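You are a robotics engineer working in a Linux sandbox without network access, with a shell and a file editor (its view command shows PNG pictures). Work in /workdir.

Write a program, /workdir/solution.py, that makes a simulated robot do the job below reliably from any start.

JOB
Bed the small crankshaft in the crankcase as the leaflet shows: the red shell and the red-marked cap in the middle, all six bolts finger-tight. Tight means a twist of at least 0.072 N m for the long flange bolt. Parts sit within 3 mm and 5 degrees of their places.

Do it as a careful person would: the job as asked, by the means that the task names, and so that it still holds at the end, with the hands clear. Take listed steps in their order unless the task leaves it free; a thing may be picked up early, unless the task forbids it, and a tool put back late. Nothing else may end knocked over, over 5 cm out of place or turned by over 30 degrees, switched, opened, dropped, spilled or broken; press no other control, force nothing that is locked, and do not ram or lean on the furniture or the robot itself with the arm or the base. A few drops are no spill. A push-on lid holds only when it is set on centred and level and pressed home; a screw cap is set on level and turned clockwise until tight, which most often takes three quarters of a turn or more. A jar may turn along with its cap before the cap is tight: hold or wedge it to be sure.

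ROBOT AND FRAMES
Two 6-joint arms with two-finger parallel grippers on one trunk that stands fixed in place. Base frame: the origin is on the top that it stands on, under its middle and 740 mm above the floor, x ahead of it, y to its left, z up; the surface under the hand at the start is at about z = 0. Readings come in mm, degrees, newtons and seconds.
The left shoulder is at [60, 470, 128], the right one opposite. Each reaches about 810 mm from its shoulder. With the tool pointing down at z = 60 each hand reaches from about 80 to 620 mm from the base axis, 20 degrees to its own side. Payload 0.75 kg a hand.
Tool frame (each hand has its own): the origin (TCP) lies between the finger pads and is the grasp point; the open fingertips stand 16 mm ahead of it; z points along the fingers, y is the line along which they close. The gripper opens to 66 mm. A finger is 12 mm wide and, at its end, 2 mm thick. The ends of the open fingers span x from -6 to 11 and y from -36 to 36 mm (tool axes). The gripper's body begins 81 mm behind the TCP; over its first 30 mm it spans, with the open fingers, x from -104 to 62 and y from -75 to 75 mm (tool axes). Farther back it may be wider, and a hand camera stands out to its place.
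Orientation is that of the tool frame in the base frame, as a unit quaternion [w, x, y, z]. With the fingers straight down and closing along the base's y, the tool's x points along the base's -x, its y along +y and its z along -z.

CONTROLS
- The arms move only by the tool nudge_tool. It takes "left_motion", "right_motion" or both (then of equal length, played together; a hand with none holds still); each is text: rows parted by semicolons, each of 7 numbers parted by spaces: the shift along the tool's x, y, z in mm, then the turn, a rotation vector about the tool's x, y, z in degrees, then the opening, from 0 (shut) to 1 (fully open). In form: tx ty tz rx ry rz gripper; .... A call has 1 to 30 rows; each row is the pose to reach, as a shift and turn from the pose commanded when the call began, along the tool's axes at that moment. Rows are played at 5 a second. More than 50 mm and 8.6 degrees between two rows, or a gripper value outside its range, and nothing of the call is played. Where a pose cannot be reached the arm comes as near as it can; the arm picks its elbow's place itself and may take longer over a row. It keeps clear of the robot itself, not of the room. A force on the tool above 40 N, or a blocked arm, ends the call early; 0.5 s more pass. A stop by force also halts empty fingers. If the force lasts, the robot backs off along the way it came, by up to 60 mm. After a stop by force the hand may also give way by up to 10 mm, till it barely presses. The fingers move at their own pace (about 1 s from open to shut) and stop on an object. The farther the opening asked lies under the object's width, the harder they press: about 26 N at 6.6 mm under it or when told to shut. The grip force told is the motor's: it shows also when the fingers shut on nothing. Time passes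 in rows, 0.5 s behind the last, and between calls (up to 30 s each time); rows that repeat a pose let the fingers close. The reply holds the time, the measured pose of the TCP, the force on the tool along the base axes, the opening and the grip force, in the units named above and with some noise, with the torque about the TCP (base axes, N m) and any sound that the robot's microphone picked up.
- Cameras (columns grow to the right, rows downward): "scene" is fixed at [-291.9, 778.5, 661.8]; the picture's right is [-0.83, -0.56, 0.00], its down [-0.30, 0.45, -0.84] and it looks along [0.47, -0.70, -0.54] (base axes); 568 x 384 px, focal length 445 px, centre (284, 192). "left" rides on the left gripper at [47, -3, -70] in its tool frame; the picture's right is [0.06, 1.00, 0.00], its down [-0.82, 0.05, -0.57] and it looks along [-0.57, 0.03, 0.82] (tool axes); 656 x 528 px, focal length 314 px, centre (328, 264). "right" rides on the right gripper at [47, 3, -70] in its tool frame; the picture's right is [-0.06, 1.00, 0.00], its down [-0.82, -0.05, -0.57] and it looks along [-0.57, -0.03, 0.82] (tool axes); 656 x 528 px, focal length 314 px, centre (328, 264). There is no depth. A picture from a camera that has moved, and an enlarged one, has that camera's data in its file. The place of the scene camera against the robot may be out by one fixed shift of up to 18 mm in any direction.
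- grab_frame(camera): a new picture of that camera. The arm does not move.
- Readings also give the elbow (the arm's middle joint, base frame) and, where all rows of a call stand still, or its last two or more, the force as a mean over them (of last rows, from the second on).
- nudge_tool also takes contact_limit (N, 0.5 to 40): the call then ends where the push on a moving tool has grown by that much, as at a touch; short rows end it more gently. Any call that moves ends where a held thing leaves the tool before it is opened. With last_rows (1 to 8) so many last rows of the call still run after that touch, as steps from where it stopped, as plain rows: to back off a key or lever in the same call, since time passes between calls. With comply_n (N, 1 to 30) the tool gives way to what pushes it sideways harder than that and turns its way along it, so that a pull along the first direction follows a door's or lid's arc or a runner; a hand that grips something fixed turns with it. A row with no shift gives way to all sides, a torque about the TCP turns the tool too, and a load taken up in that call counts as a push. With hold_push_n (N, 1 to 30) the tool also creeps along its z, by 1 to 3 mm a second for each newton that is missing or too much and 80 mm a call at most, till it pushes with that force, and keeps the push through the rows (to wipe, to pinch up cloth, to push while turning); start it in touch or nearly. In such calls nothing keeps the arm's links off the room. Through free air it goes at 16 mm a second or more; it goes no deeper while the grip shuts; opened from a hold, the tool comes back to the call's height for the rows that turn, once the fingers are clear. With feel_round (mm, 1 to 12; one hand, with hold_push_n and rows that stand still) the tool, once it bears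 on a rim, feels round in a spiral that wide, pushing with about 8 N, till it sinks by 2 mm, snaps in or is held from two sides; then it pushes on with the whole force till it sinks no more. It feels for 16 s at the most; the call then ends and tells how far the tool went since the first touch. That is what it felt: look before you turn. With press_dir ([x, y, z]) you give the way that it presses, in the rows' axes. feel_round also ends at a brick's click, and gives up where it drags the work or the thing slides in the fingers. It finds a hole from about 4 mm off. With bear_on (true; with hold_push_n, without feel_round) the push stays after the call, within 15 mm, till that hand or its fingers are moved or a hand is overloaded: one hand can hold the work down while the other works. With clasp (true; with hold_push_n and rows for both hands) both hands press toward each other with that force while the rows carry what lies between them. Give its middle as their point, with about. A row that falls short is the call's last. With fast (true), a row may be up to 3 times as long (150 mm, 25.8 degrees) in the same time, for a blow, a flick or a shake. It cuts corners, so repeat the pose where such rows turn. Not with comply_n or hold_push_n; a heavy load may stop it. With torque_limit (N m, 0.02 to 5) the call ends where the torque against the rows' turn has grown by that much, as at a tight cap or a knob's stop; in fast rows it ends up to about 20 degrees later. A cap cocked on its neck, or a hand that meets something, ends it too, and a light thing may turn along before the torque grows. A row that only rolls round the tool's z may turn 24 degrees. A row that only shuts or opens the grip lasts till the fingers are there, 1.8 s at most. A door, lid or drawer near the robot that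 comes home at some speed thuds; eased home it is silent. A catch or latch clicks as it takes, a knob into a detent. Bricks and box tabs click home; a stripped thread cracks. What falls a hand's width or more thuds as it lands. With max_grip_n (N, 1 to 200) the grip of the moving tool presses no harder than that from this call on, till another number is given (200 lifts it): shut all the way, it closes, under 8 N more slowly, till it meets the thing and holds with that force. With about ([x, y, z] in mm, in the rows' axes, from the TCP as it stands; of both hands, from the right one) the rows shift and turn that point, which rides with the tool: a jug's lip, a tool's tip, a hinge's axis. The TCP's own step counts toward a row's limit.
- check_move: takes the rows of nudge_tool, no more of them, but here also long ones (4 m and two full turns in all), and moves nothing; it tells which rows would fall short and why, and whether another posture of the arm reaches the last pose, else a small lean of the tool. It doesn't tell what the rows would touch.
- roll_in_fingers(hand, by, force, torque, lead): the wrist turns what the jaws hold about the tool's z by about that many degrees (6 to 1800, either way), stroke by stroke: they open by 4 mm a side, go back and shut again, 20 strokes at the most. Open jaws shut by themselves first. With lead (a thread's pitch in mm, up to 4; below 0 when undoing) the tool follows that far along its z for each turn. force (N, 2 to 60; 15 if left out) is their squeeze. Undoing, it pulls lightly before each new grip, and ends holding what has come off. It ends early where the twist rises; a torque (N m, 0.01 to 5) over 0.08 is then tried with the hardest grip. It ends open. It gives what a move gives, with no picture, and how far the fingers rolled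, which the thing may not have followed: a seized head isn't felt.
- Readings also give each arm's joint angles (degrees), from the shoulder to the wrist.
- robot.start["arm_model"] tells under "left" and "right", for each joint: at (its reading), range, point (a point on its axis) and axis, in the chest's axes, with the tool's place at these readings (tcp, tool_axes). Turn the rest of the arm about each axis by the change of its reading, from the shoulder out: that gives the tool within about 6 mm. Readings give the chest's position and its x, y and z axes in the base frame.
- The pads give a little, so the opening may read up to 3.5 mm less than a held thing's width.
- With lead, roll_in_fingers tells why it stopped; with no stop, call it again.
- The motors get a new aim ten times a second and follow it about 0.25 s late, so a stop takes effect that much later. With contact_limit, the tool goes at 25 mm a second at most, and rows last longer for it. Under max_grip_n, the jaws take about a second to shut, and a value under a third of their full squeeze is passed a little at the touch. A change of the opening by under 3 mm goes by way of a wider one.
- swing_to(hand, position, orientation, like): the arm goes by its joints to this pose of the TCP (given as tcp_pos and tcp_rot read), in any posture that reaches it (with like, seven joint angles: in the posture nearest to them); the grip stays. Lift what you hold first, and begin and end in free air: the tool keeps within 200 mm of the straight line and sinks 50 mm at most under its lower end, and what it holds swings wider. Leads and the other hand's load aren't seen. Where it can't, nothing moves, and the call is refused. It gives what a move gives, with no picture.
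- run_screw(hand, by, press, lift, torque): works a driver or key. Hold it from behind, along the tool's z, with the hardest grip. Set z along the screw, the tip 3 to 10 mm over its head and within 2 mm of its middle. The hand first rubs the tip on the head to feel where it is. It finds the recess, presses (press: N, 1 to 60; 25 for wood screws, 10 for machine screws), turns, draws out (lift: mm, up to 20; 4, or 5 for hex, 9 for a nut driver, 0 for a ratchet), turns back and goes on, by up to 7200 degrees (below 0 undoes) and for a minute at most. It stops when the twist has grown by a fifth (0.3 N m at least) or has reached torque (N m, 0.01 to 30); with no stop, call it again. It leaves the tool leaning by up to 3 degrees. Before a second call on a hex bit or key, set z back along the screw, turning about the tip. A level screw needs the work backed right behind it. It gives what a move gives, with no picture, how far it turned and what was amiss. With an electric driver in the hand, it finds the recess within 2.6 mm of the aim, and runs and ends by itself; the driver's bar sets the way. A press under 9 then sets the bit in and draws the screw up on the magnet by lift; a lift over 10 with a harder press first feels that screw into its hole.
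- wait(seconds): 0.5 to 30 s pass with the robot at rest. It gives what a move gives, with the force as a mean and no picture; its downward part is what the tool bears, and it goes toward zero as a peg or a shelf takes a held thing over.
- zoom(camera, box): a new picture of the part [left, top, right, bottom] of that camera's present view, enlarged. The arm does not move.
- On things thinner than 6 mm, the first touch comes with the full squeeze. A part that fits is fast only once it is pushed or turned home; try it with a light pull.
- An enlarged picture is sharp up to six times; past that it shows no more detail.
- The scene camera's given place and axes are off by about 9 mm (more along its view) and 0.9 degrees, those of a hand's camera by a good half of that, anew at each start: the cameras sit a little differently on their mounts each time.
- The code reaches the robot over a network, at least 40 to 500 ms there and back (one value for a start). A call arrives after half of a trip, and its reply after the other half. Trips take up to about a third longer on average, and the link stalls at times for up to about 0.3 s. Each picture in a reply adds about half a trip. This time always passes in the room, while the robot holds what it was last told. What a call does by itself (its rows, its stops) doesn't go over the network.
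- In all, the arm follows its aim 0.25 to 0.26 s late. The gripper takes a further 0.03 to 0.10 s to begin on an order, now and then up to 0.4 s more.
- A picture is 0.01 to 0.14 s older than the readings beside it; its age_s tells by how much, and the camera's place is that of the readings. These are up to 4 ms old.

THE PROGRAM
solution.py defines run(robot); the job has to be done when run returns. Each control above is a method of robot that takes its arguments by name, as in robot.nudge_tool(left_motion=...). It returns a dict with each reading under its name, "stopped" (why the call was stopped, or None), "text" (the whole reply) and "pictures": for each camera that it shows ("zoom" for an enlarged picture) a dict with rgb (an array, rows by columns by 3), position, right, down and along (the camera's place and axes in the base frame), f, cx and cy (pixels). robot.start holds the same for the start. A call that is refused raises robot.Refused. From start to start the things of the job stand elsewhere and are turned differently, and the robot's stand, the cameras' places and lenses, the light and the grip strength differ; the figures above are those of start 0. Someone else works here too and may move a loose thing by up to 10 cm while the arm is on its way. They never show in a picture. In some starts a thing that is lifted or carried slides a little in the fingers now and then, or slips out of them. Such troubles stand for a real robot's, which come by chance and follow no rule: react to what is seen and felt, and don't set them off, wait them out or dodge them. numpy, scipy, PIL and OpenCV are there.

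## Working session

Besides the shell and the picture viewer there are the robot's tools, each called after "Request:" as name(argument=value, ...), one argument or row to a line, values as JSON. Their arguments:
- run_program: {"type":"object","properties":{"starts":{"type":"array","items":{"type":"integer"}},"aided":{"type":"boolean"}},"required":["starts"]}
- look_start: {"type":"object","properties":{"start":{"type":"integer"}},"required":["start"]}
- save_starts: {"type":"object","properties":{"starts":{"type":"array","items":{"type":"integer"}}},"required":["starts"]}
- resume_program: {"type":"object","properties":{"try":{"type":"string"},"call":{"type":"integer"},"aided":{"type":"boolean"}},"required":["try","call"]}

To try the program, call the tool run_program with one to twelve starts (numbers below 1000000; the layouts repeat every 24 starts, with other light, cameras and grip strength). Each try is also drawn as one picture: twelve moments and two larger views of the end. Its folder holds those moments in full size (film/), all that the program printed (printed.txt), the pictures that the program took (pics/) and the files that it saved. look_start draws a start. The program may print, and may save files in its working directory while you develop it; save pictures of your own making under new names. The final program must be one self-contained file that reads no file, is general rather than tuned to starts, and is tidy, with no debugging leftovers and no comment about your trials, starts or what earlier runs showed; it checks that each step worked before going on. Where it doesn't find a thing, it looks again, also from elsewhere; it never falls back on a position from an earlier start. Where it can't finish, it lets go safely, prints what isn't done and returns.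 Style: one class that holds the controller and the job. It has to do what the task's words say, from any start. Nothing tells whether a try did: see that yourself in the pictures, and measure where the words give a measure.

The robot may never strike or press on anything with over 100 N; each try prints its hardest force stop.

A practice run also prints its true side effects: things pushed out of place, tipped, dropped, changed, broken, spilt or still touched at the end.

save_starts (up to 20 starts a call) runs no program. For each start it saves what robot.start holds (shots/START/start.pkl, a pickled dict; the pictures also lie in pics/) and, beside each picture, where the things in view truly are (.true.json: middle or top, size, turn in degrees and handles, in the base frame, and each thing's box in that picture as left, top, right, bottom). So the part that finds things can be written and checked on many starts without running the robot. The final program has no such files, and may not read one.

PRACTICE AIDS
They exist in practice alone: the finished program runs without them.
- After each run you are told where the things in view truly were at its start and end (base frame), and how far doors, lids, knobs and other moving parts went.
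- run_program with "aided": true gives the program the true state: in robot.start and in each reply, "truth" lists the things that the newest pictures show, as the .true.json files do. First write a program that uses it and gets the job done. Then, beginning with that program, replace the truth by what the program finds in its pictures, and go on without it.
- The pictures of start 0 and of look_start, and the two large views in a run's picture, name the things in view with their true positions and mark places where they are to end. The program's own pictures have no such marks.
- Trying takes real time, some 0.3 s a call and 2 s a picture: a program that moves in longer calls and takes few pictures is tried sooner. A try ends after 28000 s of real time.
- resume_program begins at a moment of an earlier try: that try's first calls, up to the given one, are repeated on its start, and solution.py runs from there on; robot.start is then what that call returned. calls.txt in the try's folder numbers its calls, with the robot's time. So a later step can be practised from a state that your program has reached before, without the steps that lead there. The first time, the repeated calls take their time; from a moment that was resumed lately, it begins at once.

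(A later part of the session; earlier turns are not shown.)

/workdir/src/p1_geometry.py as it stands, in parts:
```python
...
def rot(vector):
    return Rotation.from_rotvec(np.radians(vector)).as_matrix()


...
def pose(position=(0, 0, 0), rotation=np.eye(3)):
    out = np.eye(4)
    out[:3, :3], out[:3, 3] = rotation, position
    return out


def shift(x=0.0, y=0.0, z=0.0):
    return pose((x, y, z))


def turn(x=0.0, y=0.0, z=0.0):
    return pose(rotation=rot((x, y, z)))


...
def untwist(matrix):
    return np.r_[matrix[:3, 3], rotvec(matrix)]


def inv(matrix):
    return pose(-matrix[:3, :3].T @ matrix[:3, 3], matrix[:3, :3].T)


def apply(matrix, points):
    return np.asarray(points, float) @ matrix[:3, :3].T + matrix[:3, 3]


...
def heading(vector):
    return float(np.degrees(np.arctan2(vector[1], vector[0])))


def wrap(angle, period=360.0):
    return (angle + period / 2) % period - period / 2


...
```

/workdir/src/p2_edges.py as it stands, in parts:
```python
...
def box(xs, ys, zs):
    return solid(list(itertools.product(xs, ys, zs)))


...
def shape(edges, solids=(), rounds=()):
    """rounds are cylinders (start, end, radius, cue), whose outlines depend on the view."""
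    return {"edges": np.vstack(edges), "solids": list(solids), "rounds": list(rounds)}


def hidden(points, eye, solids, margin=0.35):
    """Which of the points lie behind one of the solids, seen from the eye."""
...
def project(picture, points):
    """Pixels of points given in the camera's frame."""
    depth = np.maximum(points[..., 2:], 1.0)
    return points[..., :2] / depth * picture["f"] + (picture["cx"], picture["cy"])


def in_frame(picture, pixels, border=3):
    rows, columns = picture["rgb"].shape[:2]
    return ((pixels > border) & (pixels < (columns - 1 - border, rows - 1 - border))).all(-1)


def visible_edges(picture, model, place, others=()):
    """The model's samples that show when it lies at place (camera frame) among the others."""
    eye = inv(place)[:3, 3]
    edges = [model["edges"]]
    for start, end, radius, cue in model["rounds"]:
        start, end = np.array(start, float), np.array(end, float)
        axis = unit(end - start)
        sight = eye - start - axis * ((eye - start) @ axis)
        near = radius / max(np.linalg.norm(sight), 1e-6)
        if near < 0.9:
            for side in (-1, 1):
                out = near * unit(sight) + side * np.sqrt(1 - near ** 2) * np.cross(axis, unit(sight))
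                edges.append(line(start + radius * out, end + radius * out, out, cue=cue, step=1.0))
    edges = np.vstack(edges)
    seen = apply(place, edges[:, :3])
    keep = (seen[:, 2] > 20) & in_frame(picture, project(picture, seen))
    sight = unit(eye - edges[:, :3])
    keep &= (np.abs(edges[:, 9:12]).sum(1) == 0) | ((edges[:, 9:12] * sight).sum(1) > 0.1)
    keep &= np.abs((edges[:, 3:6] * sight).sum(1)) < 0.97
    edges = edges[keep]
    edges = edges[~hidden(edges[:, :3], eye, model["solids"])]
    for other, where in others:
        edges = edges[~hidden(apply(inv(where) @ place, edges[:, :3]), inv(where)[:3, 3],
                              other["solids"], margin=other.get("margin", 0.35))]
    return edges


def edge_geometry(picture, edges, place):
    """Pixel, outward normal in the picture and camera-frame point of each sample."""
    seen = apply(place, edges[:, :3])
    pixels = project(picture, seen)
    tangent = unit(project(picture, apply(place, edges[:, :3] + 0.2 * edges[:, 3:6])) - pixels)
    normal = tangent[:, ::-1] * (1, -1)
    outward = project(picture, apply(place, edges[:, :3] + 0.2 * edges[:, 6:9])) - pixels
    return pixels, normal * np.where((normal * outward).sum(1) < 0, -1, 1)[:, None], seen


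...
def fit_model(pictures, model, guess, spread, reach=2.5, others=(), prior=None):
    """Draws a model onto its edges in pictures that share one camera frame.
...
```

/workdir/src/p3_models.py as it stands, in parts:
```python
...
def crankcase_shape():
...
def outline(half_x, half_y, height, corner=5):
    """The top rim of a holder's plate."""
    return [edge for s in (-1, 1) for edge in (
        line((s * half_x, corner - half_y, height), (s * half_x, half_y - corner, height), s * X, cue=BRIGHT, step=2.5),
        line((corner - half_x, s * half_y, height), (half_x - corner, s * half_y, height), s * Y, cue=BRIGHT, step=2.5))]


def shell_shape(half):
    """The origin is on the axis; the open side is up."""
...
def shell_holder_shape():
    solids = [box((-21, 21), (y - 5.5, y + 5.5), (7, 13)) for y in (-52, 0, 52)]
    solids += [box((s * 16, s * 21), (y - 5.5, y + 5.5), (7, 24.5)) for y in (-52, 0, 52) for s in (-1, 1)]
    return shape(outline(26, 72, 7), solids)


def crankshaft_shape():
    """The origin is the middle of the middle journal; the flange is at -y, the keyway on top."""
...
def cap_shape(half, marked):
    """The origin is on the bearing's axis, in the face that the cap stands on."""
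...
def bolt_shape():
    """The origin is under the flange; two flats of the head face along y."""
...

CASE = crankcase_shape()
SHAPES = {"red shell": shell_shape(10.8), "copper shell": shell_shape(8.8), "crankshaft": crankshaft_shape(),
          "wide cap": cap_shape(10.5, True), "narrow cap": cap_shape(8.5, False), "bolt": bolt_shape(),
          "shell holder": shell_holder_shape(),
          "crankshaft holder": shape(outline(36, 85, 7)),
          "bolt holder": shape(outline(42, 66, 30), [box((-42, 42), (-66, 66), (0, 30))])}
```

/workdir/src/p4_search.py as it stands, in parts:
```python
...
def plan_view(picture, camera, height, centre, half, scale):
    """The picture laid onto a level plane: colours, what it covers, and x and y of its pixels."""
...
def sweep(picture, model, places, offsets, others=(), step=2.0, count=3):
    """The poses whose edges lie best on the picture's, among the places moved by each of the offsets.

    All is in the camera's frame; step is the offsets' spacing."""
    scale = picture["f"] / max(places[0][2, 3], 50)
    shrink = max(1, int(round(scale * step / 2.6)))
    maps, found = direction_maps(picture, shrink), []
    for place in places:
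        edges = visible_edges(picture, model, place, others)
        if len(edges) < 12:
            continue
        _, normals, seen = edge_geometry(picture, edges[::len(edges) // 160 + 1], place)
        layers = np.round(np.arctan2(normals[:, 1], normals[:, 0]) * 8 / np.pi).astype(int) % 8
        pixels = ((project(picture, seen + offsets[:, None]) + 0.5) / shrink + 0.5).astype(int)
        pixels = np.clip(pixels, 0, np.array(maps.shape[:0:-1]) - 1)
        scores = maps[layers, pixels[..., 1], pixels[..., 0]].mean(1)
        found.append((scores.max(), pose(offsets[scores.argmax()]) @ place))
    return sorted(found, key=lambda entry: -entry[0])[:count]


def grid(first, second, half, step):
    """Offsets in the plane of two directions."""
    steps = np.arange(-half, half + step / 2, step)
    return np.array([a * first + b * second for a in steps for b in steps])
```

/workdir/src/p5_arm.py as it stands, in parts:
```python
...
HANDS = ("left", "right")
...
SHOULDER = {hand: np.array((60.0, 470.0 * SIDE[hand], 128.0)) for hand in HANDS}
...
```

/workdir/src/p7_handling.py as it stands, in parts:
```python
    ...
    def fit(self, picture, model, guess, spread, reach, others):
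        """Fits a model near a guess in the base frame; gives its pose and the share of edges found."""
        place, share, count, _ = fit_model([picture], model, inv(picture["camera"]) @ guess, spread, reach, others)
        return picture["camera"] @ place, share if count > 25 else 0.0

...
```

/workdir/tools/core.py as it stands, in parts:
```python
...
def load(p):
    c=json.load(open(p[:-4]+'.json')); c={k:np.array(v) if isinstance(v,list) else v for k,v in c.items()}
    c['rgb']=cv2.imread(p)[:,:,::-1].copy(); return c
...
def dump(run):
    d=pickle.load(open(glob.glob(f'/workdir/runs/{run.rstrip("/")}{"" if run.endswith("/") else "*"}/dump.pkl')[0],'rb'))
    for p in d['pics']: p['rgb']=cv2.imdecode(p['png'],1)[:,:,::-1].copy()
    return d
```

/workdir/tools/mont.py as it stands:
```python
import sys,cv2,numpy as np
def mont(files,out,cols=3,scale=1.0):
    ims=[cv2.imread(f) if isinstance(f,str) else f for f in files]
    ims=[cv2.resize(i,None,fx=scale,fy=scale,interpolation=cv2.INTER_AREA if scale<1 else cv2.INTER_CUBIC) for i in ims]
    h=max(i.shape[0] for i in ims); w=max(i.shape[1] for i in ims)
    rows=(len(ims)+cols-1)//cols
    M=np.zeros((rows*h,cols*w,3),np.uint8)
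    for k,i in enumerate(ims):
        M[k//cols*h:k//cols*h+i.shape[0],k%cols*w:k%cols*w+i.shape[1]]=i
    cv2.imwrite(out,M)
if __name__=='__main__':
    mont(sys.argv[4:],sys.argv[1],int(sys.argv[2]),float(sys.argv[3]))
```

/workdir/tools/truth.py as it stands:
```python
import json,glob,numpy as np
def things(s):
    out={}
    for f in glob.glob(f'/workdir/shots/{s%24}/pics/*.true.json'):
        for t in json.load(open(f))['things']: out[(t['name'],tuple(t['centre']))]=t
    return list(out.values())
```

View /workdir/view/a.png

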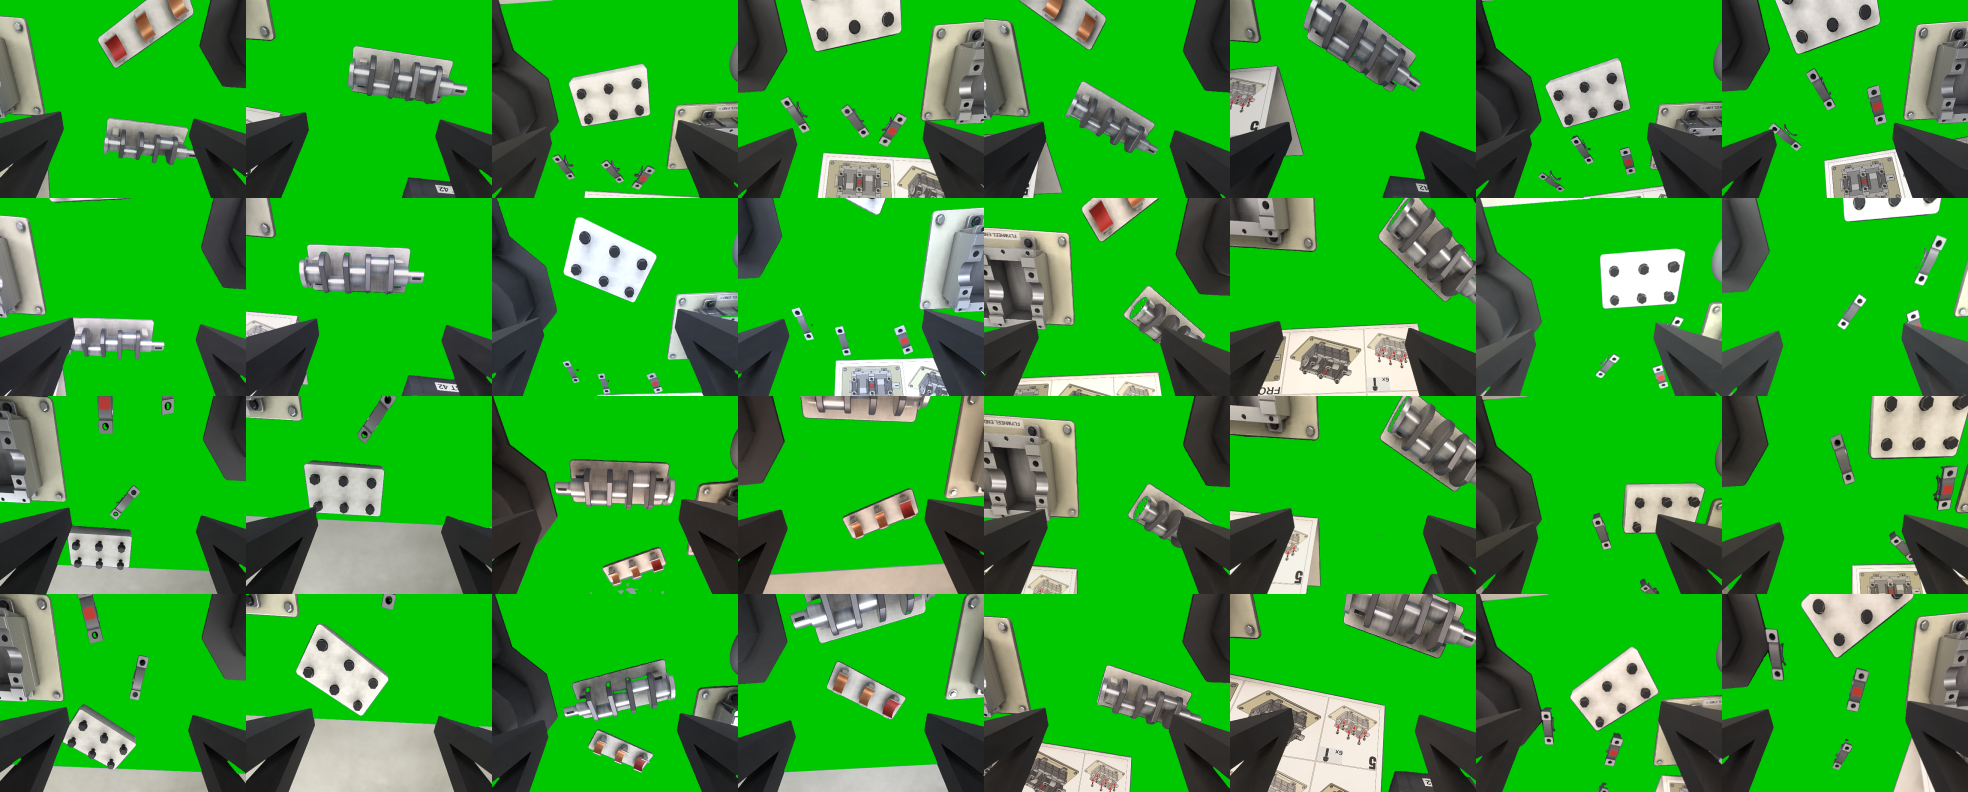

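```bash
cd /workdir && python3 - <<'E'
s=open('src/p2_edges.py').read()
s=s.replace('''def visible_edges(picture, model, place, others=()):
    """The model's samples that show when it lies at place (camera frame) among the others."""''','''def visible_edges(picture, model, place, others=(), most=10000):
    """The model's samples that show when it lies at place (camera frame) among the others."""''')
s=s.replace('''    edges = np.vstack(edges)
    seen = apply(place, edges[:, :3])
    keep =''','''    edges = np.vstack(edges)
    edges = edges[::len(edges) // most + 1]
    seen = apply(place, edges[:, :3])
    keep =''')
open('src/p2_edges.py','w').write(s)
s=open('src/p4_search.py').read()
s=s.replace("edges = visible_edges(picture, model, place, others)\n        if len(edges) < 12:","edges = visible_edges(picture, model, place, others, 300)\n        if len(edges) < 12:")
s=s.replace("edge_geometry(picture, edges[::len(edges) // 160 + 1], place)","edge_geometry(picture, edges, place)")
open('src/p4_search.py','w').write(s)
E
cat > tools/survey.py <<'E'
import sys,time; sys.path.insert(0,'/workdir/tools')
from core import *
from truth import things
NAMES={'small crankshaft':'crankshaft','copper bearing shell':'copper shell','red bearing shell':'red shell','narrow main cap':'narrow cap','wide main cap':'wide cap','long flange bolt':'bolt'}
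def truth(s):
    out=[]
    for t in things(s):
        k=NAMES.get(t['name'])
        if k and k!='bolt':
            P=pose(t['centre'],rot(Z*(t['yaw']+90))); P[2,3]={'crank':42,'coppe':30,'red s':30}.get(k[:5],0)
            if k=='crankshaft': P=P@shift(y=-9.5)
            out.append((k,P))
        if t['name']=='long bolt holder':
            P=pose(t['centre'],rot(Z*(t['yaw']+90))); P[2,3]=44
            out+=[('bolt',P@shift(x,y)) for x in(-23,23) for y in(-46,0,46)]
    return out
LEVEL={'red shell':30,'copper shell':30,'crankshaft':42,'wide cap':0,'narrow cap':0,'bolt':44}
PERIOD={'crankshaft':360,'bolt':60}
CRADLE=[box((-21,21),(-5.5,5.5),(-23,-17))]+[box((s*16,s*21),(-5.5,5.5),(-23,-5.5)) for s in(-1,1)]
SUP={'red shell':CRADLE,'copper shell':CRADLE,'bolt':[box((-40,40),(-40,40),(-44,-14))]}
MID={'red shell':(0,0,-15),'copper shell':(0,0,-15),'crankshaft':(0,0,0),'wide cap':(0,0,27),'narrow cap':(0,0,27),'bolt':(0,0,5)}
def clutter(p):
    if 'clutter' not in p:
        sm=cv2.GaussianBlur(p['rgb'].astype(np.float32),(0,0),1.5); b=np.log((sm[...,2]+8)/(sm[...,0]+8))
        p['clutter']=b<0.5*np.percentile(b,75)
    return p['clutter']
def tint(p,pt):
    u,v=np.clip(project(p,pt),3,np.array(p['rgb'].shape[1::-1])-4).astype(int)
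    r,g,b=np.median(p['rgb'][v-2:v+3,u-2:u+3].reshape(-1,3),0)+4
    return np.log(r/b),np.log(r/g)
def scan(p,kind,case,cell=90,step=3.0,keep=10):
    seen=inv(p['camera']); c=p['camera'][:3,3]; found=[]; m={**SHAPES[kind]}; m['solids']=m['solids']+SUP.get(kind,[])
    off=grid(seen[:3,0],seen[:3,1],cell/2,step)
    for x in np.arange(-0,300,cell):
        for y in np.arange(-2,3)*cell:
            P=seen@shift(c[0]+x,c[1]+y,LEVEL[kind])
            if not in_frame(p,project(p,P[:3,3]),0): continue
            pts=apply(P,MID[kind])+off; px=project(p,pts); ok=in_frame(p,px,6); px=px.astype(int)*ok[:,None]
            ok&=clutter(p)[px[:,1],px[:,0]]
            w=apply(p['camera'],pts); ok&=(np.abs(apply(inv(case),w)[:,:2])>(90,125)).any(1)
            ok&=~hidden(apply(inv(p['fingers'][1]),pts),inv(p['fingers'][1])[:3,3],p['fingers'][0]['solids'])
            for h in HANDS: ok&=np.linalg.norm(w[:,:2]-SHOULDER[h][:2],axis=1)>95
            if ok.sum()<3: continue
            found+=sweep(p,m,[P@turn(z=a) for a in np.arange(0,PERIOD.get(kind,180),{'crankshaft':8,'bolt':20}.get(kind,10))],off[ok],(),step,3)
    found.sort(key=lambda f:-f[0]); out=[]
    for sc,P in found[:keep]:
        Q,sh,n,_=fit_model([p],m,P,(4,4,.5,.2,.2,5),3.0,[p['fingers']])
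        out.append((sc,sh,n,p['camera']@Q,tint(p,apply(Q,MID[kind]))))
    return out
if __name__=='__main__':
  for s in map(int,sys.argv[2:]):
    D=dump(f'024_start{s}/'); T=truth(s)
    for kind in sys.argv[1].split(','):
        t=time.time(); R=[]
        for i,p in enumerate([p for p in D['pics'] if p.get('tag')=='surveyz']): R+=[(i,)+r for r in scan(p,kind,D['state']['case'])]
        R.sort(key=lambda r:-r[2]); line=''; got=[]
        for i,sc,sh,n,P,ti in R:
            if n<60 or any(np.linalg.norm((P-G)[:2,3])<12 for G in got): continue
            got.append(P)
            k,Q=min(T,key=lambda t:np.linalg.norm((t[1]-P)[:2,3])); e=untwist(inv(Q)@P); dd=np.linalg.norm(e[:2])
            line+=f" [{sc:.2f} {sh:.2f} {n} "+(f"{k[:3]} {dd:.0f}/{wrap(heading(P[:3,0])-heading(Q[:3,0]),PERIOD.get(kind,180)):.0f}" if dd<12 else "--")+(f" {ti[0]:.1f},{ti[1]:.1f}]" if 'sh' in kind[-5:-3] or 'cap' in kind else ']')
            if len(got)>={'bolt':7,'narrow cap':4,'copper shell':4}.get(kind,3): break
        print(s,kind,round(time.time()-t,1),line)
E
(python3 tools/survey.py "narrow cap,wide cap,crankshaft,copper shell,red shell,bolt" 13 16 > /tmp/a.txt &  python3 tools/survey.py "narrow cap,wide cap,crankshaft,copper shell,red shell,bolt" 5 18 > /tmp/b.txt; wait); cat /tmp/a.txt /tmp/b.txt
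```

```text
13 narrow cap 7.8  [0.47 0.73 353 nar 2/-0 0.1,0.1] [0.37 0.71 369 nar 1/-0 0.1,0.0] [0.27 0.45 204 -- 0.1,0.0] [0.40 0.43 382 wid 2/-3 1.4,1.2]
13 wide cap 6.5  [0.32 0.77 422 wid 2/-1 1.4,1.2] [0.21 0.60 224 nar 1/0 0.1,0.1] [0.36 0.48 362 nar 1/-0 0.1,0.1]
13 crankshaft 21.9  [0.18 0.80 671 cra 6/0 0.1,0.0] [0.14 0.34 827 -- 0.1,0.0] [0.12 0.30 331 -- 0.2,0.0]
13 copper shell 3.3  [0.39 0.64 123 red 6/-0 1.3,1.2] [0.52 0.45 124 cop 6/-6 1.2,0.7] [0.29 0.40 93 -- 0.2,0.1] [0.36 0.38 86 -- 0.1,0.0]
13 red shell 4.5  [0.38 0.84 136 red 5/-0 1.3,1.2] [0.52 0.47 66 cop 7/-1 1.2,0.7] [0.48 0.44 101 cop 6/-2 1.2,0.7]
13 bolt 2.1  [0.43 0.71 180 bol 1/-0] [0.47 0.65 174 bol 1/0] [0.35 0.65 176 bol 1/-11] [0.33 0.60 174 bol 2/2] [0.34 0.53 177 --] [0.20 0.44 123 --] [0.23 0.43 178 --]
16 narrow cap 9.4  [0.42 0.77 333 nar 3/0 -0.0,0.0] [0.47 0.65 324 nar 2/0 -0.0,0.0] [0.36 0.49 380 wid 1/3 1.0,0.9] [0.18 0.39 162 -- -0.1,-0.0]
16 wide cap 8.2  [0.41 0.75 420 wid 1/0 1.0,0.9] [0.36 0.54 373 nar 3/-0 -0.0,0.0] [0.39 0.47 362 nar 2/0 -0.0,0.0]
16 crankshaft 30.8  [0.24 0.76 713 cra 2/1 -0.1,-0.0] [0.17 0.33 1316 -- -0.1,-0.0] [0.17 0.29 731 -- 0.0,0.0]
16 copper shell 5.9  [0.42 0.96 115 cop 3/1 0.7,0.4] [0.47 0.92 119 cop 2/1 0.6,0.3] [0.40 0.69 124 red 1/1 1.0,1.0] [0.30 0.41 125 -- 0.3,0.3]
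16 red shell 6.5  [0.50 0.98 138 red 3/0 1.0,1.0] [0.38 0.67 133 cop 4/1 0.6,0.3] [0.52 0.56 66 -- 0.0,0.0]
16 bolt 2.4  [0.43 0.72 191 bol 4/6] [0.43 0.70 184 bol 3/6] [0.43 0.69 181 bol 3/6] [0.45 0.68 186 bol 4/-2] [0.42 0.68 176 bol 4/-4] [0.34 0.61 178 bol 3/8] [0.24 0.43 177 --]
5 narrow cap 8.5  [0.43 0.75 382 nar 5/-1 -0.2,-0.0] [0.40 0.75 361 nar 7/-1 -0.2,-0.1] [0.45 0.49 359 wid 6/-1 1.1,1.1] [0.25 0.41 353 -- -0.2,-0.0]
5 wide cap 6.7  [0.48 0.77 373 wid 6/-1 1.1,1.1] [0.39 0.54 422 nar 5/-0 -0.2,-0.1] [0.33 0.49 419 nar 4/-1 -0.2,-0.1]
5 crankshaft 25.0  [0.26 0.73 1302 cra 4/-1 -0.1,0.0] [0.15 0.37 958 -- -0.0,0.0] [0.19 0.32 1064 cra 10/-2 -0.2,-0.0]
5 copper shell 4.1  [0.45 0.62 129 red 4/-0 1.2,1.2] [0.37 0.45 80 -- 0.0,-0.0] [0.33 0.41 85 -- -0.0,-0.0] [0.41 0.34 113 -- -0.2,-0.1]
5 red shell 5.2  [0.50 0.73 143 red 3/-0 1.2,1.2] [0.59 0.59 66 -- -0.1,-0.0] [0.54 0.50 66 -- -0.1,-0.0]
5 bolt 2.1  [0.42 0.74 178 --] [0.48 0.70 183 --] [0.51 0.68 183 --] [0.46 0.66 174 --] [0.27 0.48 114 --] [0.40 0.48 178 --] [0.36 0.47 180 --]
18 narrow cap 9.3  [0.45 0.72 363 nar 12/1 0.1,0.1] [0.43 0.66 333 nar 9/1 0.1,0.1] [0.19 0.44 313 -- 0.1,0.1] [0.25 0.44 379 -- 1.4,1.2]
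18 wide cap 7.8  [0.33 0.70 392 wid 10/0 1.4,1.2] [0.28 0.51 373 nar 9/1 0.1,0.1] [0.34 0.44 419 -- 0.1,0.1]
18 crankshaft 27.3  [0.25 0.72 1009 cra 5/1 0.1,0.0] [0.15 0.33 1303 -- 0.1,0.1] [0.12 0.30 743 -- 0.1,0.1]
18 copper shell 3.6  [0.38 0.64 128 red 7/1 1.3,1.2] [0.44 0.49 85 -- 0.1,0.0] [0.59 0.49 124 cop 5/7 1.2,0.6] [0.35 0.47 85 nar 7/3 0.1,0.1]
18 red shell 4.9  [0.47 0.87 142 red 8/1 1.3,1.1] [0.36 0.79 66 cop 6/-0 0.9,0.5] [0.46 0.51 98 -- 0.1,0.0]
18 bolt 2.3  [0.47 0.69 188 --] [0.40 0.64 176 --] [0.47 0.64 182 --] [0.45 0.64 179 --] [0.46 0.57 186 --] [0.24 0.50 178 --] [0.20 0.47 175 --]
```

```bash
cd /workdir
python3 - <<'E'
s=open('src/p3_models.py').read()
s=s[:s.index('CASE = crankcase_shape()')]
s+='''def combine(members):
    """One model of several, each given with its pose."""
    edges, solids, rounds = [], [], []
    for model, place in members:
        turned = model["edges"][:, :12].reshape(-1, 4, 3) @ place[:3, :3].T
        turned[:, 0] += place[:3, 3]
        edges.append(np.c_[turned.reshape(-1, 12), model["edges"][:, 12]])
        solids += [planes @ inv(place) for planes in model["solids"]]
        rounds += [(apply(place, start), apply(place, end), *rest) for start, end, *rest in model["rounds"]]
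    return shape(edges, solids, rounds)


CASE = crankcase_shape()
CASE_HEIGHT = 72.0
CAP_HEIGHT = 28.0
SHAPES = {"red shell": shell_shape(10.8), "copper shell": shell_shape(8.8), "crankshaft": crankshaft_shape(),
          "wide cap": cap_shape(10.5, True), "narrow cap": cap_shape(8.5, False), "bolt": bolt_shape(),
          "shell holder": shell_holder_shape(),
          "crankshaft holder": shape(outline(36, 85, 7)),
          "bolt holder": shape(outline(42, 66, 30), [box((-42, 42), (-66, 66), (0, 30))])}
CONTENTS = {"shell holder": [("copper shell", shift(0, y, 30)) for y in (-52, 0, 52)],
            "crankshaft holder": [("crankshaft", shift(z=42))],
            "bolt holder": [("bolt", shift(x, y, 44)) for x in (-23, 23) for y in (-46, 0, 46)]}
'''
open('src/p3_models.py','w').write(s)
s=open('src/p4_search.py').read()
s+='''

def clutter(picture, points):
    """For points in the camera's frame: 1 where the picture shows a thing, 0 on the blue bench, else 0.5."""
    if "clutter" not in picture:
        smooth = cv2.GaussianBlur(picture["rgb"].astype(np.float32), (0, 0), 1.5) + 8
        blue = np.log(smooth[..., 2] / smooth[..., 0])
        picture["clutter"] = blue < 0.5 * np.percentile(blue, 75)
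    pixels = project(picture, points)
    inside = in_frame(picture, pixels, 0)
    pixels = pixels.astype(int) * inside[..., None]
    return np.where(inside, picture["clutter"][pixels[..., 1], pixels[..., 0]], 0.5)


def scan(picture, model, rest=np.eye(4), period=180, cell=90.0, step=3.0):
    """Fits (share of edges, pose) of a model that rests anywhere on the bench in view, best first."""
    seen = inv(picture["camera"])
    points = model["edges"][::len(model["edges"]) // 24, :3]
    middle, radius = points.mean(0), np.linalg.norm(points - points.mean(0), axis=1).max()
    core, ring = middle + 0.7 * (points - middle), middle + (points - middle) * (1.3 + 12 / radius)
    offsets, found = grid(seen[:3, 0], seen[:3, 1], cell / 2, step), []
    for corner in grid(X, Y, 3 * cell, cell) + picture["camera"][:3, 3] * (1, 1, 0):
        near = offsets[clutter(picture, apply(seen @ pose(corner) @ rest, middle) + offsets) == 1]
        for yaw in np.arange(0, period, period / round(period * max(radius, 30) / 600)) if len(near) else ():
            place = seen @ pose(corner, rot(Z * yaw)) @ rest
            fitting = near[clutter(picture, apply(place, core) + near[:, None]).mean(1) > 0.8]
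            fitting = fitting[clutter(picture, apply(place, ring) + fitting[:, None]).mean(1) < 0.7]
            if len(fitting):
                found += sweep(picture, model, [place], fitting, step=step)
    fits = []
    for _, place in sorted(found, key=lambda entry: -entry[0]):
        if len(fits) < 8 and sum(np.linalg.norm((place - tried)[:3, 3]) < 15 for *_, tried in fits) < 3:
            fitted, share, count, _ = fit_model([picture], model, place, (4, 4, 2, 0.3, 0.3, 5), 3.5, [picture["fingers"]])
            whole = len(visible_edges({**picture, "f": 1.0}, model, fitted))
            fits.append((share * min(1.0, count / (0.75 * whole + 1)), picture["camera"] @ fitted, place))
    return sorted((fit[:2] for fit in fits), key=lambda fit: -fit[0])


def redness(picture, point):
    """About 1 where a point (base frame) shows red, about 0 on copper or steel."""
    column, row = np.maximum(project(picture, apply(inv(picture["camera"]), point)), 2).astype(int)
    patch = picture["rgb"][row - 2:row + 3, column - 2:column + 3].reshape(-1, 3)
    red, green, blue = np.log(np.median(patch, axis=0) + 4) if len(patch) else (0, 0, 0)
    return red - 2 * green + blue


def read_label(picture, centre):
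    """How much print a strip along y holds, and to which end its arrow points: the end with the spaces."""
    colours, covered, xs, ys = plan_view(picture, picture["camera"], centre[2], centre, 38, 5)
    light = colours.mean(2)
    paper = cv2.morphologyEx(light, cv2.MORPH_CLOSE, np.ones((11, 11)))
    ink = (light < 0.62 * paper) & (paper > 0.6 * np.median(paper)) & covered & (np.abs(xs - centre[0]) < 10)
    middle = np.convolve(ink.sum(0), np.ones(25), "same").argmax()
    rows = np.flatnonzero(ink[:, max(middle - 16, 0):middle + 17].sum(1) > 1)
    if len(rows) < 60:
        return 0, 0
    spaces = rows[np.argsort(-np.diff(rows))[:2]]
    return len(rows), np.sign(spaces.mean() - (rows[0] + rows[-1]) / 2)
'''
open('src/p4_search.py','w').write(s)
E
cat > tools/survey.py <<'E'
import sys,time; sys.path.insert(0,'/workdir/tools')
from core import *
from truth import things
NAMES={'narrow main cap':'narrow cap','wide main cap':'wide cap','long bolt holder':'bolt holder','shell holder':'shell holder','crankshaft holder':'crankshaft holder'}
def truth(s): return [(NAMES[t['name']],pose((*t['centre'][:2],0),rot(Z*(t['yaw']+90)))) for t in things(s) if t['name'] in NAMES]
if __name__=='__main__':
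  for s in map(int,sys.argv[2:]):
    D=dump(f'024_start{s}/'); T=truth(s); C=D['state']['case']
    print(s,[read_label(p,apply(C,(83*k,0,-62))) for k,p in zip((-1,1),[p for p in D['pics'] if p.get('tag')=='label'])])
    for kind in sys.argv[1].split(','):
        t=time.time(); R=[]; m=combine([(SHAPES[kind],np.eye(4))]+[(SHAPES[k],P) for k,P in CONTENTS.get(kind,[])]); per=360 if 'crank' in kind else 180
        for i,p in enumerate([p for p in D['pics'] if p.get('tag')=='surveyz']): R+=[(i,)+r for r in scan(p,m,period=per)]
        R.sort(key=lambda r:-r[1]); line=''; got=[]
        for i,sh,P in R:
            if any(np.linalg.norm((P-G)[:2,3])<12 for G in got): continue
            got.append(P)
            k,Q=min(T,key=lambda t:np.linalg.norm((t[1]-P)[:2,3])); e=untwist(inv(Q)@P); dd=np.linalg.norm(e[:2])
            line+=f" [{sh:.2f} z{P[2,3]:.1f} "+(f"{k[:3]} {dd:.0f}/{wrap(heading(P[:3,0])-heading(Q[:3,0]),per):.0f}]" if dd<16 else "--]")
            if len(got)>={'narrow cap':4}.get(kind,2): break
        print('  ',kind,round(time.time()-t,1),line)
E
K="narrow cap,wide cap,crankshaft holder,shell holder,bolt holder"; export OMP_NUM_THREADS=1 OPENBLAS_NUM_THREADS=1; (python3 tools/survey.py "$K" 13 16 0 2 > /tmp/a.txt 2>&1 &  python3 tools/survey.py "$K" 5 18 8 11 > /tmp/b.txt 2>&1; wait); cat /tmp/a.txt /tmp/b.txt
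```

```text
13 [(0, 0), (0, 0)]
   narrow cap 5.0  [0.72 z0.4 nar 2/-0] [0.72 z0.8 nar 1/-0] [0.44 z0.5 wid 3/-3] [0.38 z0.5 --]
   wide cap 6.0  [0.77 z1.4 wid 2/-1] [0.49 z0.8 nar 1/-0]
   crankshaft holder 28.5  [0.78 z0.4 cra 5/0] [0.27 z-5.1 --]
   shell holder 10.7  [0.78 z4.1 --] [0.27 z1.7 --]
   bolt holder 12.2  [0.70 z1.4 bol 1/-1] [0.48 z0.9 --]
16 [(0, 0), (0, 0)]
   narrow cap 7.1  [0.76 z-1.4 nar 3/0] [0.50 z0.3 nar 3/4] [0.46 z-0.6 wid 1/0] [0.38 z3.0 --]
   wide cap 7.2  [0.74 z-0.9 wid 1/0] [0.53 z-0.8 nar 3/-0]
   crankshaft holder 31.1  [0.68 z-1.2 cra 4/1] [0.23 z7.1 --]
   shell holder 10.2  [0.79 z-0.9 she 3/1] [0.25 z-6.6 --]
   bolt holder 16.1  [0.75 z0.3 bol 4/1] [0.35 z-2.0 --]
0 [(0, 0), (0, 0)]
   narrow cap 7.2  [0.74 z0.5 nar 6/0] [0.73 z1.0 nar 6/-0] [0.48 z1.0 wid 6/-0] [0.35 z0.2 --]
   wide cap 6.9  [0.75 z1.1 wid 6/-0] [0.53 z-1.0 nar 7/-0]
   crankshaft holder 34.6  [0.77 z-0.6 cra 4/-0] [0.33 z-1.9 --]
   shell holder 11.0  [0.78 z2.6 she 5/-0] [0.33 z-5.0 --]
   bolt holder 16.5  [0.72 z0.8 bol 6/0] [0.26 z-2.7 --]
2 [(0, 0), (0, 0)]
   narrow cap 6.9  [0.77 z-0.3 nar 3/-1] [0.74 z-0.9 nar 1/-0] [0.53 z-0.2 wid 3/-0] [0.42 z-0.9 --]
   wide cap 6.7  [0.82 z-0.0 wid 3/-0] [0.54 z0.1 nar 1/-1]
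   crankshaft holder 35.5  [0.75 z-2.9 cra 6/-0] [0.34 z1.3 --]
   shell holder 11.7  [0.66 z4.1 --] [0.27 z2.1 --]
   bolt holder 16.9  [0.71 z0.6 bol 4/-0] [0.25 z-0.3 cra 14/1]
5 [(0, 0), (0, 0)]
   narrow cap 5.3  [0.75 z0.1 nar 7/-1] [0.74 z-0.2 nar 5/-1] [0.48 z0.5 wid 6/-1] [0.38 z2.2 --]
   wide cap 4.4  [0.77 z0.5 wid 6/-1] [0.55 z-1.1 nar 5/-0]
   crankshaft holder 30.6  [0.75 z1.3 cra 4/-1] [0.31 z-2.1 --]
   shell holder 9.7  [0.71 z4.6 --] [0.22 z-4.2 --]
   bolt holder 15.5  [0.69 z1.2 --] [0.28 z-3.3 --]
18 [(0, 0), (0, 0)]
   narrow cap 6.3  [0.73 z0.4 nar 12/1] [0.67 z0.2 nar 9/1] [0.45 z2.1 wid 11/4] [0.34 z-1.5 --]
   wide cap 6.7  [0.74 z1.1 wid 10/0] [0.50 z0.6 nar 9/1]
   crankshaft holder 33.8  [0.74 z-0.2 cra 5/1] [0.32 z3.5 --]
   shell holder 11.4  [0.78 z2.3 --] [0.20 z-2.0 cra 15/1]
   bolt holder 16.6  [0.65 z2.2 --] [0.26 z0.1 --]
8 [(0, 0), (0, 0)]
   narrow cap 7.0  [0.68 z0.7 nar 7/-1] [0.65 z-0.3 nar 7/0] [0.46 z-0.3 wid 7/-0] [0.40 z0.7 --]
   wide cap 6.5  [0.48 z0.2 nar 7/-3] [0.43 z-0.4 wid 7/7]
   crankshaft holder 31.0  [0.75 z-0.5 cra 10/-0] [0.23 z0.6 --]
   shell holder 11.1  [0.66 z4.6 --] [0.24 z-3.7 --]
   bolt holder 15.0  [0.58 z0.4 bol 7/0] [0.23 z2.9 --]
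11 [(0, 0), (0, 0)]
   narrow cap 7.1  [0.80 z0.0 nar 2/1] [0.75 z0.1 nar 3/0] [0.50 z0.4 wid 3/0] [0.46 z1.5 --]
   wide cap 6.2  [0.81 z0.1 wid 3/0] [0.61 z0.3 nar 2/1]
   crankshaft holder 34.3  [0.70 z-0.1 cra 5/1] [0.27 z-5.4 --]
   shell holder 11.7  [0.89 z1.1 she 4/0] [0.30 z-1.1 --]
   bolt holder 18.3  [0.74 z-0.2 bol 5/1] [0.42 z-0.9 --]
```

```bash
cd /workdir && cat > /tmp/t.py <<'E'
import sys; sys.path.insert(0,'tools')
from core import *
ims=[]
for s in(0,2,8,11):
    D=dump(f'024_start{s}/'); C=D['state']['case']
    for k,p in zip((-1,1),[p for p in D['pics'] if p.get('tag')=='label']):
        c=apply(C,(83*k,0,-62)); col=plan_view(p,p['camera'],c[2],c,45,4)[0]
        ims.append(col[:,:,::-1].astype(np.uint8))
cv2.imwrite('view/a.png',np.vstack([np.hstack(ims[i:i+4]) for i in range(0,8,4)]))
E
rm -f view/a.png; python3 /tmp/t.py
```

```text
(no output)
```

View /workdir/view/a.png

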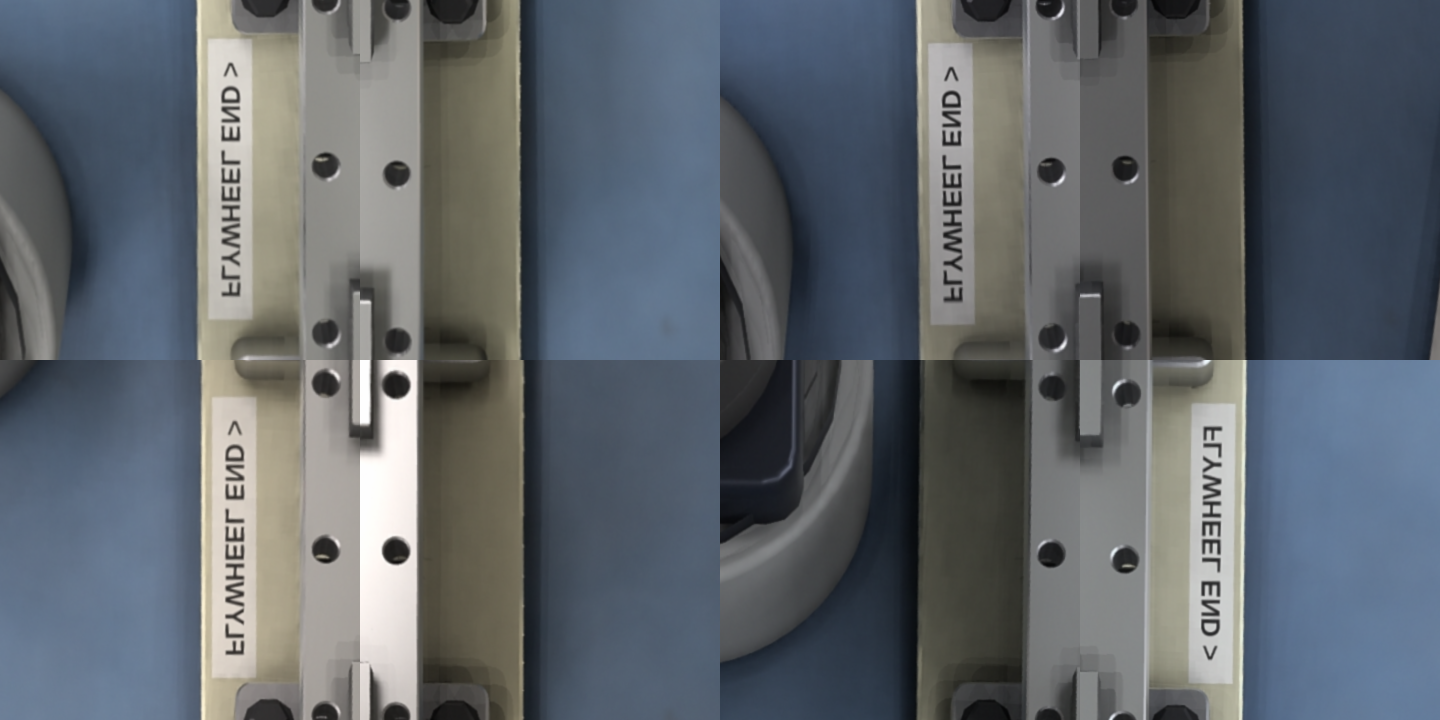

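```bash
cd /workdir && python3 - <<'E'
s=open('src/p4_search.py').read()
s=s[:s.index('def read_label')]
s+='''def read_label(picture, centre):
    """How much print a strip along y holds, and to which end its arrow points: the end with the spaces."""
    colours, covered, xs, _ = plan_view(picture, picture["camera"], centre[2], centre, 33, 5)
    light = colours.mean(2)
    paper = cv2.morphologyEx(light, cv2.MORPH_CLOSE, np.ones((11, 11)))
    ink = (light < 0.7 * paper) & covered & (np.abs(xs - centre[0]) < 4.5)
    rows = np.flatnonzero(ink.sum(1) > 1)
    if len(rows) < 120:
        return 0, 0
    spaces = rows[np.argsort(-np.diff(rows))[:2]]
    return len(rows), np.sign(spaces.mean() - (rows[0] + rows[-1]) / 2)
'''
open('src/p4_search.py','w').write(s)
E
cat > /tmp/t.py <<'E'
import sys; sys.path.insert(0,'tools')
from core import *
for s in(0,2,5,8,11,13,16,18):
    D=dump(f'024_start{s}/'); C=D['state']['case']
    print(s,[read_label(p,apply(C,(70.5*k,0,-62))) for k,p in zip((-1,1),[p for p in D['pics'] if p.get('tag')=='label'])])
E
python3 /tmp/t.py; for r in 018 019 022; do echo "== $r"; sed -n '/^RESUME=(/,$p' runs/${r}_start3/solution.py; done; echo == 014;  sed -n '/^def experiment/,$p' runs/014_start3/solution.py
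```

```text
0 [(241, np.float64(-1.0)), (0, 0)]
2 [(249, np.float64(-1.0)), (0, 0)]
5 [(246, np.float64(-1.0)), (0, 0)]
8 [(240, np.float64(-1.0)), (0, 0)]
11 [(0, 0), (244, np.float64(1.0))]
13 [(243, np.float64(-1.0)), (0, 0)]
16 [(0, 0), (243, np.float64(1.0))]
18 [(238, np.float64(-1.0)), (0, 0)]
== 018
RESUME=('014',173)
def experiment(d):
    h='left'; part=d.parts[0]
    sh=d.parts[5]; seat=d.case@shift(y=-66)
    d.set_fingers(h,0); T=seat@grip((-19,0,0.5)); d.move(h,shift(z=60)@T); d.move(h,shift(z=6)@T); d.settle(h,shift(z=6)@T,.5,1,1)
    d.move(h,shift(z=-2)@T,3); show(d,'edge',h,T); d.move(h,shift(z=30)@T); d.set_fingers(h,66); seat_fit(d,h,sh,-66)
    d.move(h,d.home(h)); d.mark('shells')
    pick(d,h,part,(0,0,10),41,100,load=13)
    T=d.case@inv(part['held']); d.move(h,shift(z=170-T[2,3])@T); d.move(h,shift(z=45)@T); show(d,'hover',h,shift(z=45)@T)
    C=sight(d,h,part,None); T=C@inv(part['held']); d.mark('hover')
    d.move(h,shift(z=31)@T,5); d.settle(h,shift(z=31)@T,(.5,.4),1.5,.3); show(d,'entry',h,shift(z=31)@T)
    d.move(h,shift(z=10)@T,4); show(d,'z10',h,shift(z=10)@T)
    C=sight(d,h,part,None); T=C@inv(part['held']); d.mark('z10')
    for z in(6,3):
        d.move(h,shift(z=z)@T,3); show(d,'z',h,shift(z=z)@T); d.settle(h,shift(z=z)@T,(.15,.8),1.2,(.4,.6,.15)); show(d,'settled',h,shift(z=z)@T)
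    d.move(h,shift(z=-2)@T,2); show(d,'down',h,T); d.bear(h,0); show(d,'unloaded',h,T)
    d.set_fingers(h,52); show(d,'open',h,T); d.move(h,shift(z=45)@T,8); d.set_fingers(h,66); pic=d.look(h); part['place']=C
    seat_fit(d,h,part,0,pic)
    for i,y in((1,66),(3,0),(5,-66)): seat_fit(d,h,d.parts[i],y,pic)
    d.move(h,d.home(h)); d.mark('crank')
== 019
RESUME=('018',228)
def place_cap(d,h,part,y,w,press=True):
    T=d.case@shift(y=y)@inv(part['held']); d.move(h,shift(z=170-T[2,3])@T); d.move(h,shift(z=38)@T); show(d,'hover',h,shift(z=38)@T)
    C=sight(d,h,part,None); seat=C@shift(y=y); T=seat@inv(part['held'])
    d.move(h,shift(z=30)@T,5); d.settle(h,shift(z=30)@T,(.6,.4),1.5,.4); show(d,'entry',h,shift(z=30)@T)
    d.move(h,shift(z=7)@T,4); show(d,'z7',h,shift(z=7)@T); d.settle(h,shift(z=7)@T,(.4,.3),1.2,.4)
    d.move(h,shift(z=2)@T,2); d.settle(h,shift(z=2)@T,(.5,.25),1.2,.4); show(d,'z2',h,shift(z=2)@T)
    d.move(h,shift(z=-1)@T,2); show(d,'down',h,T); d.bear(h,-8); show(d,'pressed',h,T); d.bear(h,0); show(d,'unloaded',h,T)
    d.set_fingers(h,w+6); show(d,'open',h,T); d.move(h,shift(z=38)@T,8); d.set_fingers(h,66); pic=d.look(h); part['place']=seat
    C,sh=d.fit(pic,CASE,d.case,(3,3,3,.6,.6,.6),2.5,d.occluders(pic)); seat=C@shift(y=y)
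    P,s2=d.fit(pic,SHAPES[part['kind']],seat,(1,1,1,1,2,1),1.5,d.occluders(pic,part)+[(CASE,inv(pic['camera'])@C)]); print(d.n,'cap',round(sh,2),round(s2,2),untwist(inv(seat)@P))
    part['place']=d.case@inv(C)@P
    d.move(h,d.home(h))
def experiment(d):
    a,b,w=d.parts[2],d.parts[6],d.parts[4]
    pick(d,'right',a,(0,0,23.5),15.4,60,load=1.8); place_cap(d,'right',a,-66,15.4); d.mark('relay')
    pick(d,'left',a,(0,0,23.5),9.4,60,load=1.8); place_cap(d,'left',a,66,15.4); d.mark('far')
    pick(d,'right',w,(0,0,23.5),19.4,60,load=2.2); place_cap(d,'right',w,-66.7,19.4)
    pick(d,'left',w,(0,0,23.5),13.4,60,load=2.2); place_cap(d,'left',w,0,19.4); d.mark('middle')
    pick(d,'right',b,(0,0,23.5),15.4,60,load=1.8); place_cap(d,'right',b,-66,15.4); d.mark('caps')
== 022
RESUME=('019',453)
def BG(z=4): return pointing_down((0,0,z))@shift(z=-16)
def experiment(d):
    d.finger_mount={h:shift(x=-.6)@d.mount[h] for h in HANDS}; d.learn_offsets()
    h='right'; P=pose((76.6,-150.1,44),rot(Z*-12)); T=P@BG(); m=SHAPES['bolt']
    d.move(h,shift(z=110)@T); d.set_fingers(h,24); d.move(h,shift(z=18)@T)
    pic=d.look(h,around(P,25)); block=shape([line((0,0,0),(1,0,0))],[box((-40,40),(-40,40),(-45,-14))])
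    P,sh=d.fit(pic,m,P,(2,2,.1,.2,.2,5),2,[pic['fingers'],(block,inv(pic['camera'])@P)]); print(sh,P[:3,3]); T=pose(P[:3,3],rot(Z*-12))@BG()
    d.move(h,T,5); d.settle(h,T,.3,.6,.4); H=inv(d.tool(h))@P; H[1,3]=0; H[:3,:3]=inv(BG())[:3,:3]
    d.set_fingers(h,0); d.move(h,shift(z=32)@T,4); d.move(h,shift(z=195-T[2,3])@T)
    hole=shift(-26.5,-66,28); T=d.case@hole@inv(H); d.move(h,shift(z=195-T[2,3])@T); d.move(h,shift(z=47)@T)
    pic=d.look(h); C,sh=d.fit(pic,CASE,d.case,(3,3,.5,.3,.3,.4),2.5,d.occluders(pic)); print(d.n,'case',round(sh,2),untwist(inv(d.case)@C))
    cap=d.parts[6]; K,sh=d.fit(pic,SHAPES['narrow cap'],C@shift(y=-66),(1,1,.1,.1,.1,1),1.5,d.occluders(pic,cap)); print('cap',round(sh,2),untwist(inv(C@shift(y=-66))@K))
    T=C@hole@inv(H)
    d.move(h,shift(z=42)@T,4); d.settle(h,shift(z=42)@T,.3,1,.3); show(d,'entry',h,shift(z=42)@T)
    d.move(h,shift(z=32)@T,3); show(d,'z32',h,shift(z=32)@T)
    d.move(h,shift(z=15)@T,4); d.settle(h,shift(z=15)@T,.4,1,.4,6); show(d,'z15',h,shift(z=15)@T)
    d.move(h,shift(z=7)@T,2); show(d,'z7',h,T); d.T=T; d.mark('in')
    def at(yaw,z): return pointing_down((*T[:2,3],z),yaw)
    def rep(l): r=d.reading; print(d.n,l,'e',pose_error(T,d.tool(h))[:3],'lag',round(float(untwist(inv(d.read_pose(h))@d.aim[h])[5]),2),'gap',d.gap(h),'F',r[h+'_ft_force'][2],'M',r[h+'_wrist_torque'][2],r[h+'_grip_force'])
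    def roll(a): n=int(np.ceil(abs(a)/22.6)); d.play(h,[d.aim[h]@turn(z=a*k/n) for k in range(1,n+1)])
    yaw=0
    for k in range(24):
        z=d.tool(h)[2,3]; d.opening[h]=0.0; d.load[h]=-3
        d.play(h,[d.aim[h]]*2+[d.aim_for(h,joints_for(h,at(yaw,z-.6))-d.offsets[h])]*2)
        roll(yaw+75); rep('turned %d'%k); d.load[h]=0
        z=d.tool(h)[2,3]; d.opening[h]=22/66
        d.play(h,[d.aim_for(h,joints_for(h,at(-75,z))-d.offsets[h])]*3); roll(-180); yaw=105
        if k in(12,15): d.mark('stroke')
    d.move(h,at(0,z+40)); d.look(h)
== 014
def experiment(d):
    cheat(d,3)
    for h in HANDS:
        d.restore_aim(h); T=d.tool(h); T[2,3]=max(T[2,3],240); d.move(h,T); d.move(h,d.home(h))
    for h in HANDS: d.calibrate(h)
    h='left'
    for part,y in zip(sorted([p for p in d.parts if 'shell' in p['kind']],key=lambda p:p['kind'][0]!='r'),(0,66,-66)):
        w=21.6 if y==0 else 17.6
        pick(d,h,part,(0,0,-17.5),w,45)
        T=d.case@shift(0,y,0)@inv(part['held']); d.move(h,shift(z=170-T[2,3])@T); d.move(h,shift(z=28)@T)
        C=sight(d,h,part,None); T=C@shift(0,y,0)@inv(part['held'])
        d.move(h,shift(z=10)@T,6); d.settle(h,shift(z=10)@T); show(d,'entry',h,shift(z=10)@T)
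        d.move(h,shift(z=2)@T,3); show(d,'in',h,T); d.look(h,around(part['place'],40))
        d.set_fingers(h,w+7); d.look(h,around(part['place'],40))
        T=C@shift(0,y,0)@grip((0,0,-20)); d.move(h,T,3); show(d,'low',h,T); d.set_fingers(h,0); show(d,'clamp',h,T); d.set_fingers(h,w+10)
        d.move(h,shift(z=45)@T,8); d.set_fingers(h,66); part['place']=C@shift(0,y,0); pic=d.look(h)
        C,sh=d.fit(pic,CASE,d.case,(3,3,3,.6,.6,.6),2.5,d.occluders(pic))
        P,sh=d.fit(pic,SHAPES[part['kind']],C@shift(0,y,0),(.3,2,.3,.5,10,.5),2,d.occluders(pic,part)); print('result',round(sh,2),untwist(inv(C@shift(0,y,0))@P))
        d.move(h,shift(z=170-T[2,3])@T)
    d.move(h,d.home(h))
```

```bash
cd /workdir
grep -h "check_move" -A12 runs/*/printed.txt | head -40; python3 - <<'E'
import pickle,glob
seen=set()
for f in glob.glob('/workdir/runs/0*/dump.pkl')+glob.glob('/workdir/runs/0*/log.pkl'):
    try: D=pickle.load(open(f,'rb'))
    except Exception as e: continue
    L=D['log'] if isinstance(D,dict) and 'log' in D else D
    for e in L:
        r=[x for x in (e if isinstance(e,(tuple,list)) else [e]) if isinstance(x,dict) and 'text' in x]
        for x in r:
            for l in x['text'].split('\n'):
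                if not l.startswith(('t: ','left_','right_','chest')):
                    k=''.join(c for c in l if not c.isdigit())[:40]
                    if k not in seen: seen.add(k); print(f[14:24],repr(x.get('stopped'))[:60],'|',l[:260])
E
```

```text
022_start3 None | right joints allow a turn about the tool's z of: [70.0, -270.0]
022_start3 None | 4.00 times; it has an f, cx and cy of its own
022_start3 None | taken
022_start3 'stopped in row 1 (right hand): the held thing left the tool | stopped in row 1 (right hand): the held thing left the tool; the commanded pose is now the measured one
014_start3 None | left joints allow a turn about the tool's z of: [220.0, -120.0]
020_start3 None | fingers rolled: 63.0
020_start3 None | strokes: 4
020_start3 'the force on the tool changed by as much as was asked; the  | stopped: the force on the tool changed by as much as was asked; the commanded pose is now the measured one
006_start7 None | left hand out of reach, approached as far as the arm can: row 4 (row 4: the arm would meet the robot's body; short by 9.0 mm and 0.0 degrees)
007_start7 None | right hand out of reach, approached as far as the arm can: row 4 (row 4: joint 5 at its end (1 is at the shoulder); short by 15.0 mm and 3.0 degrees)
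```

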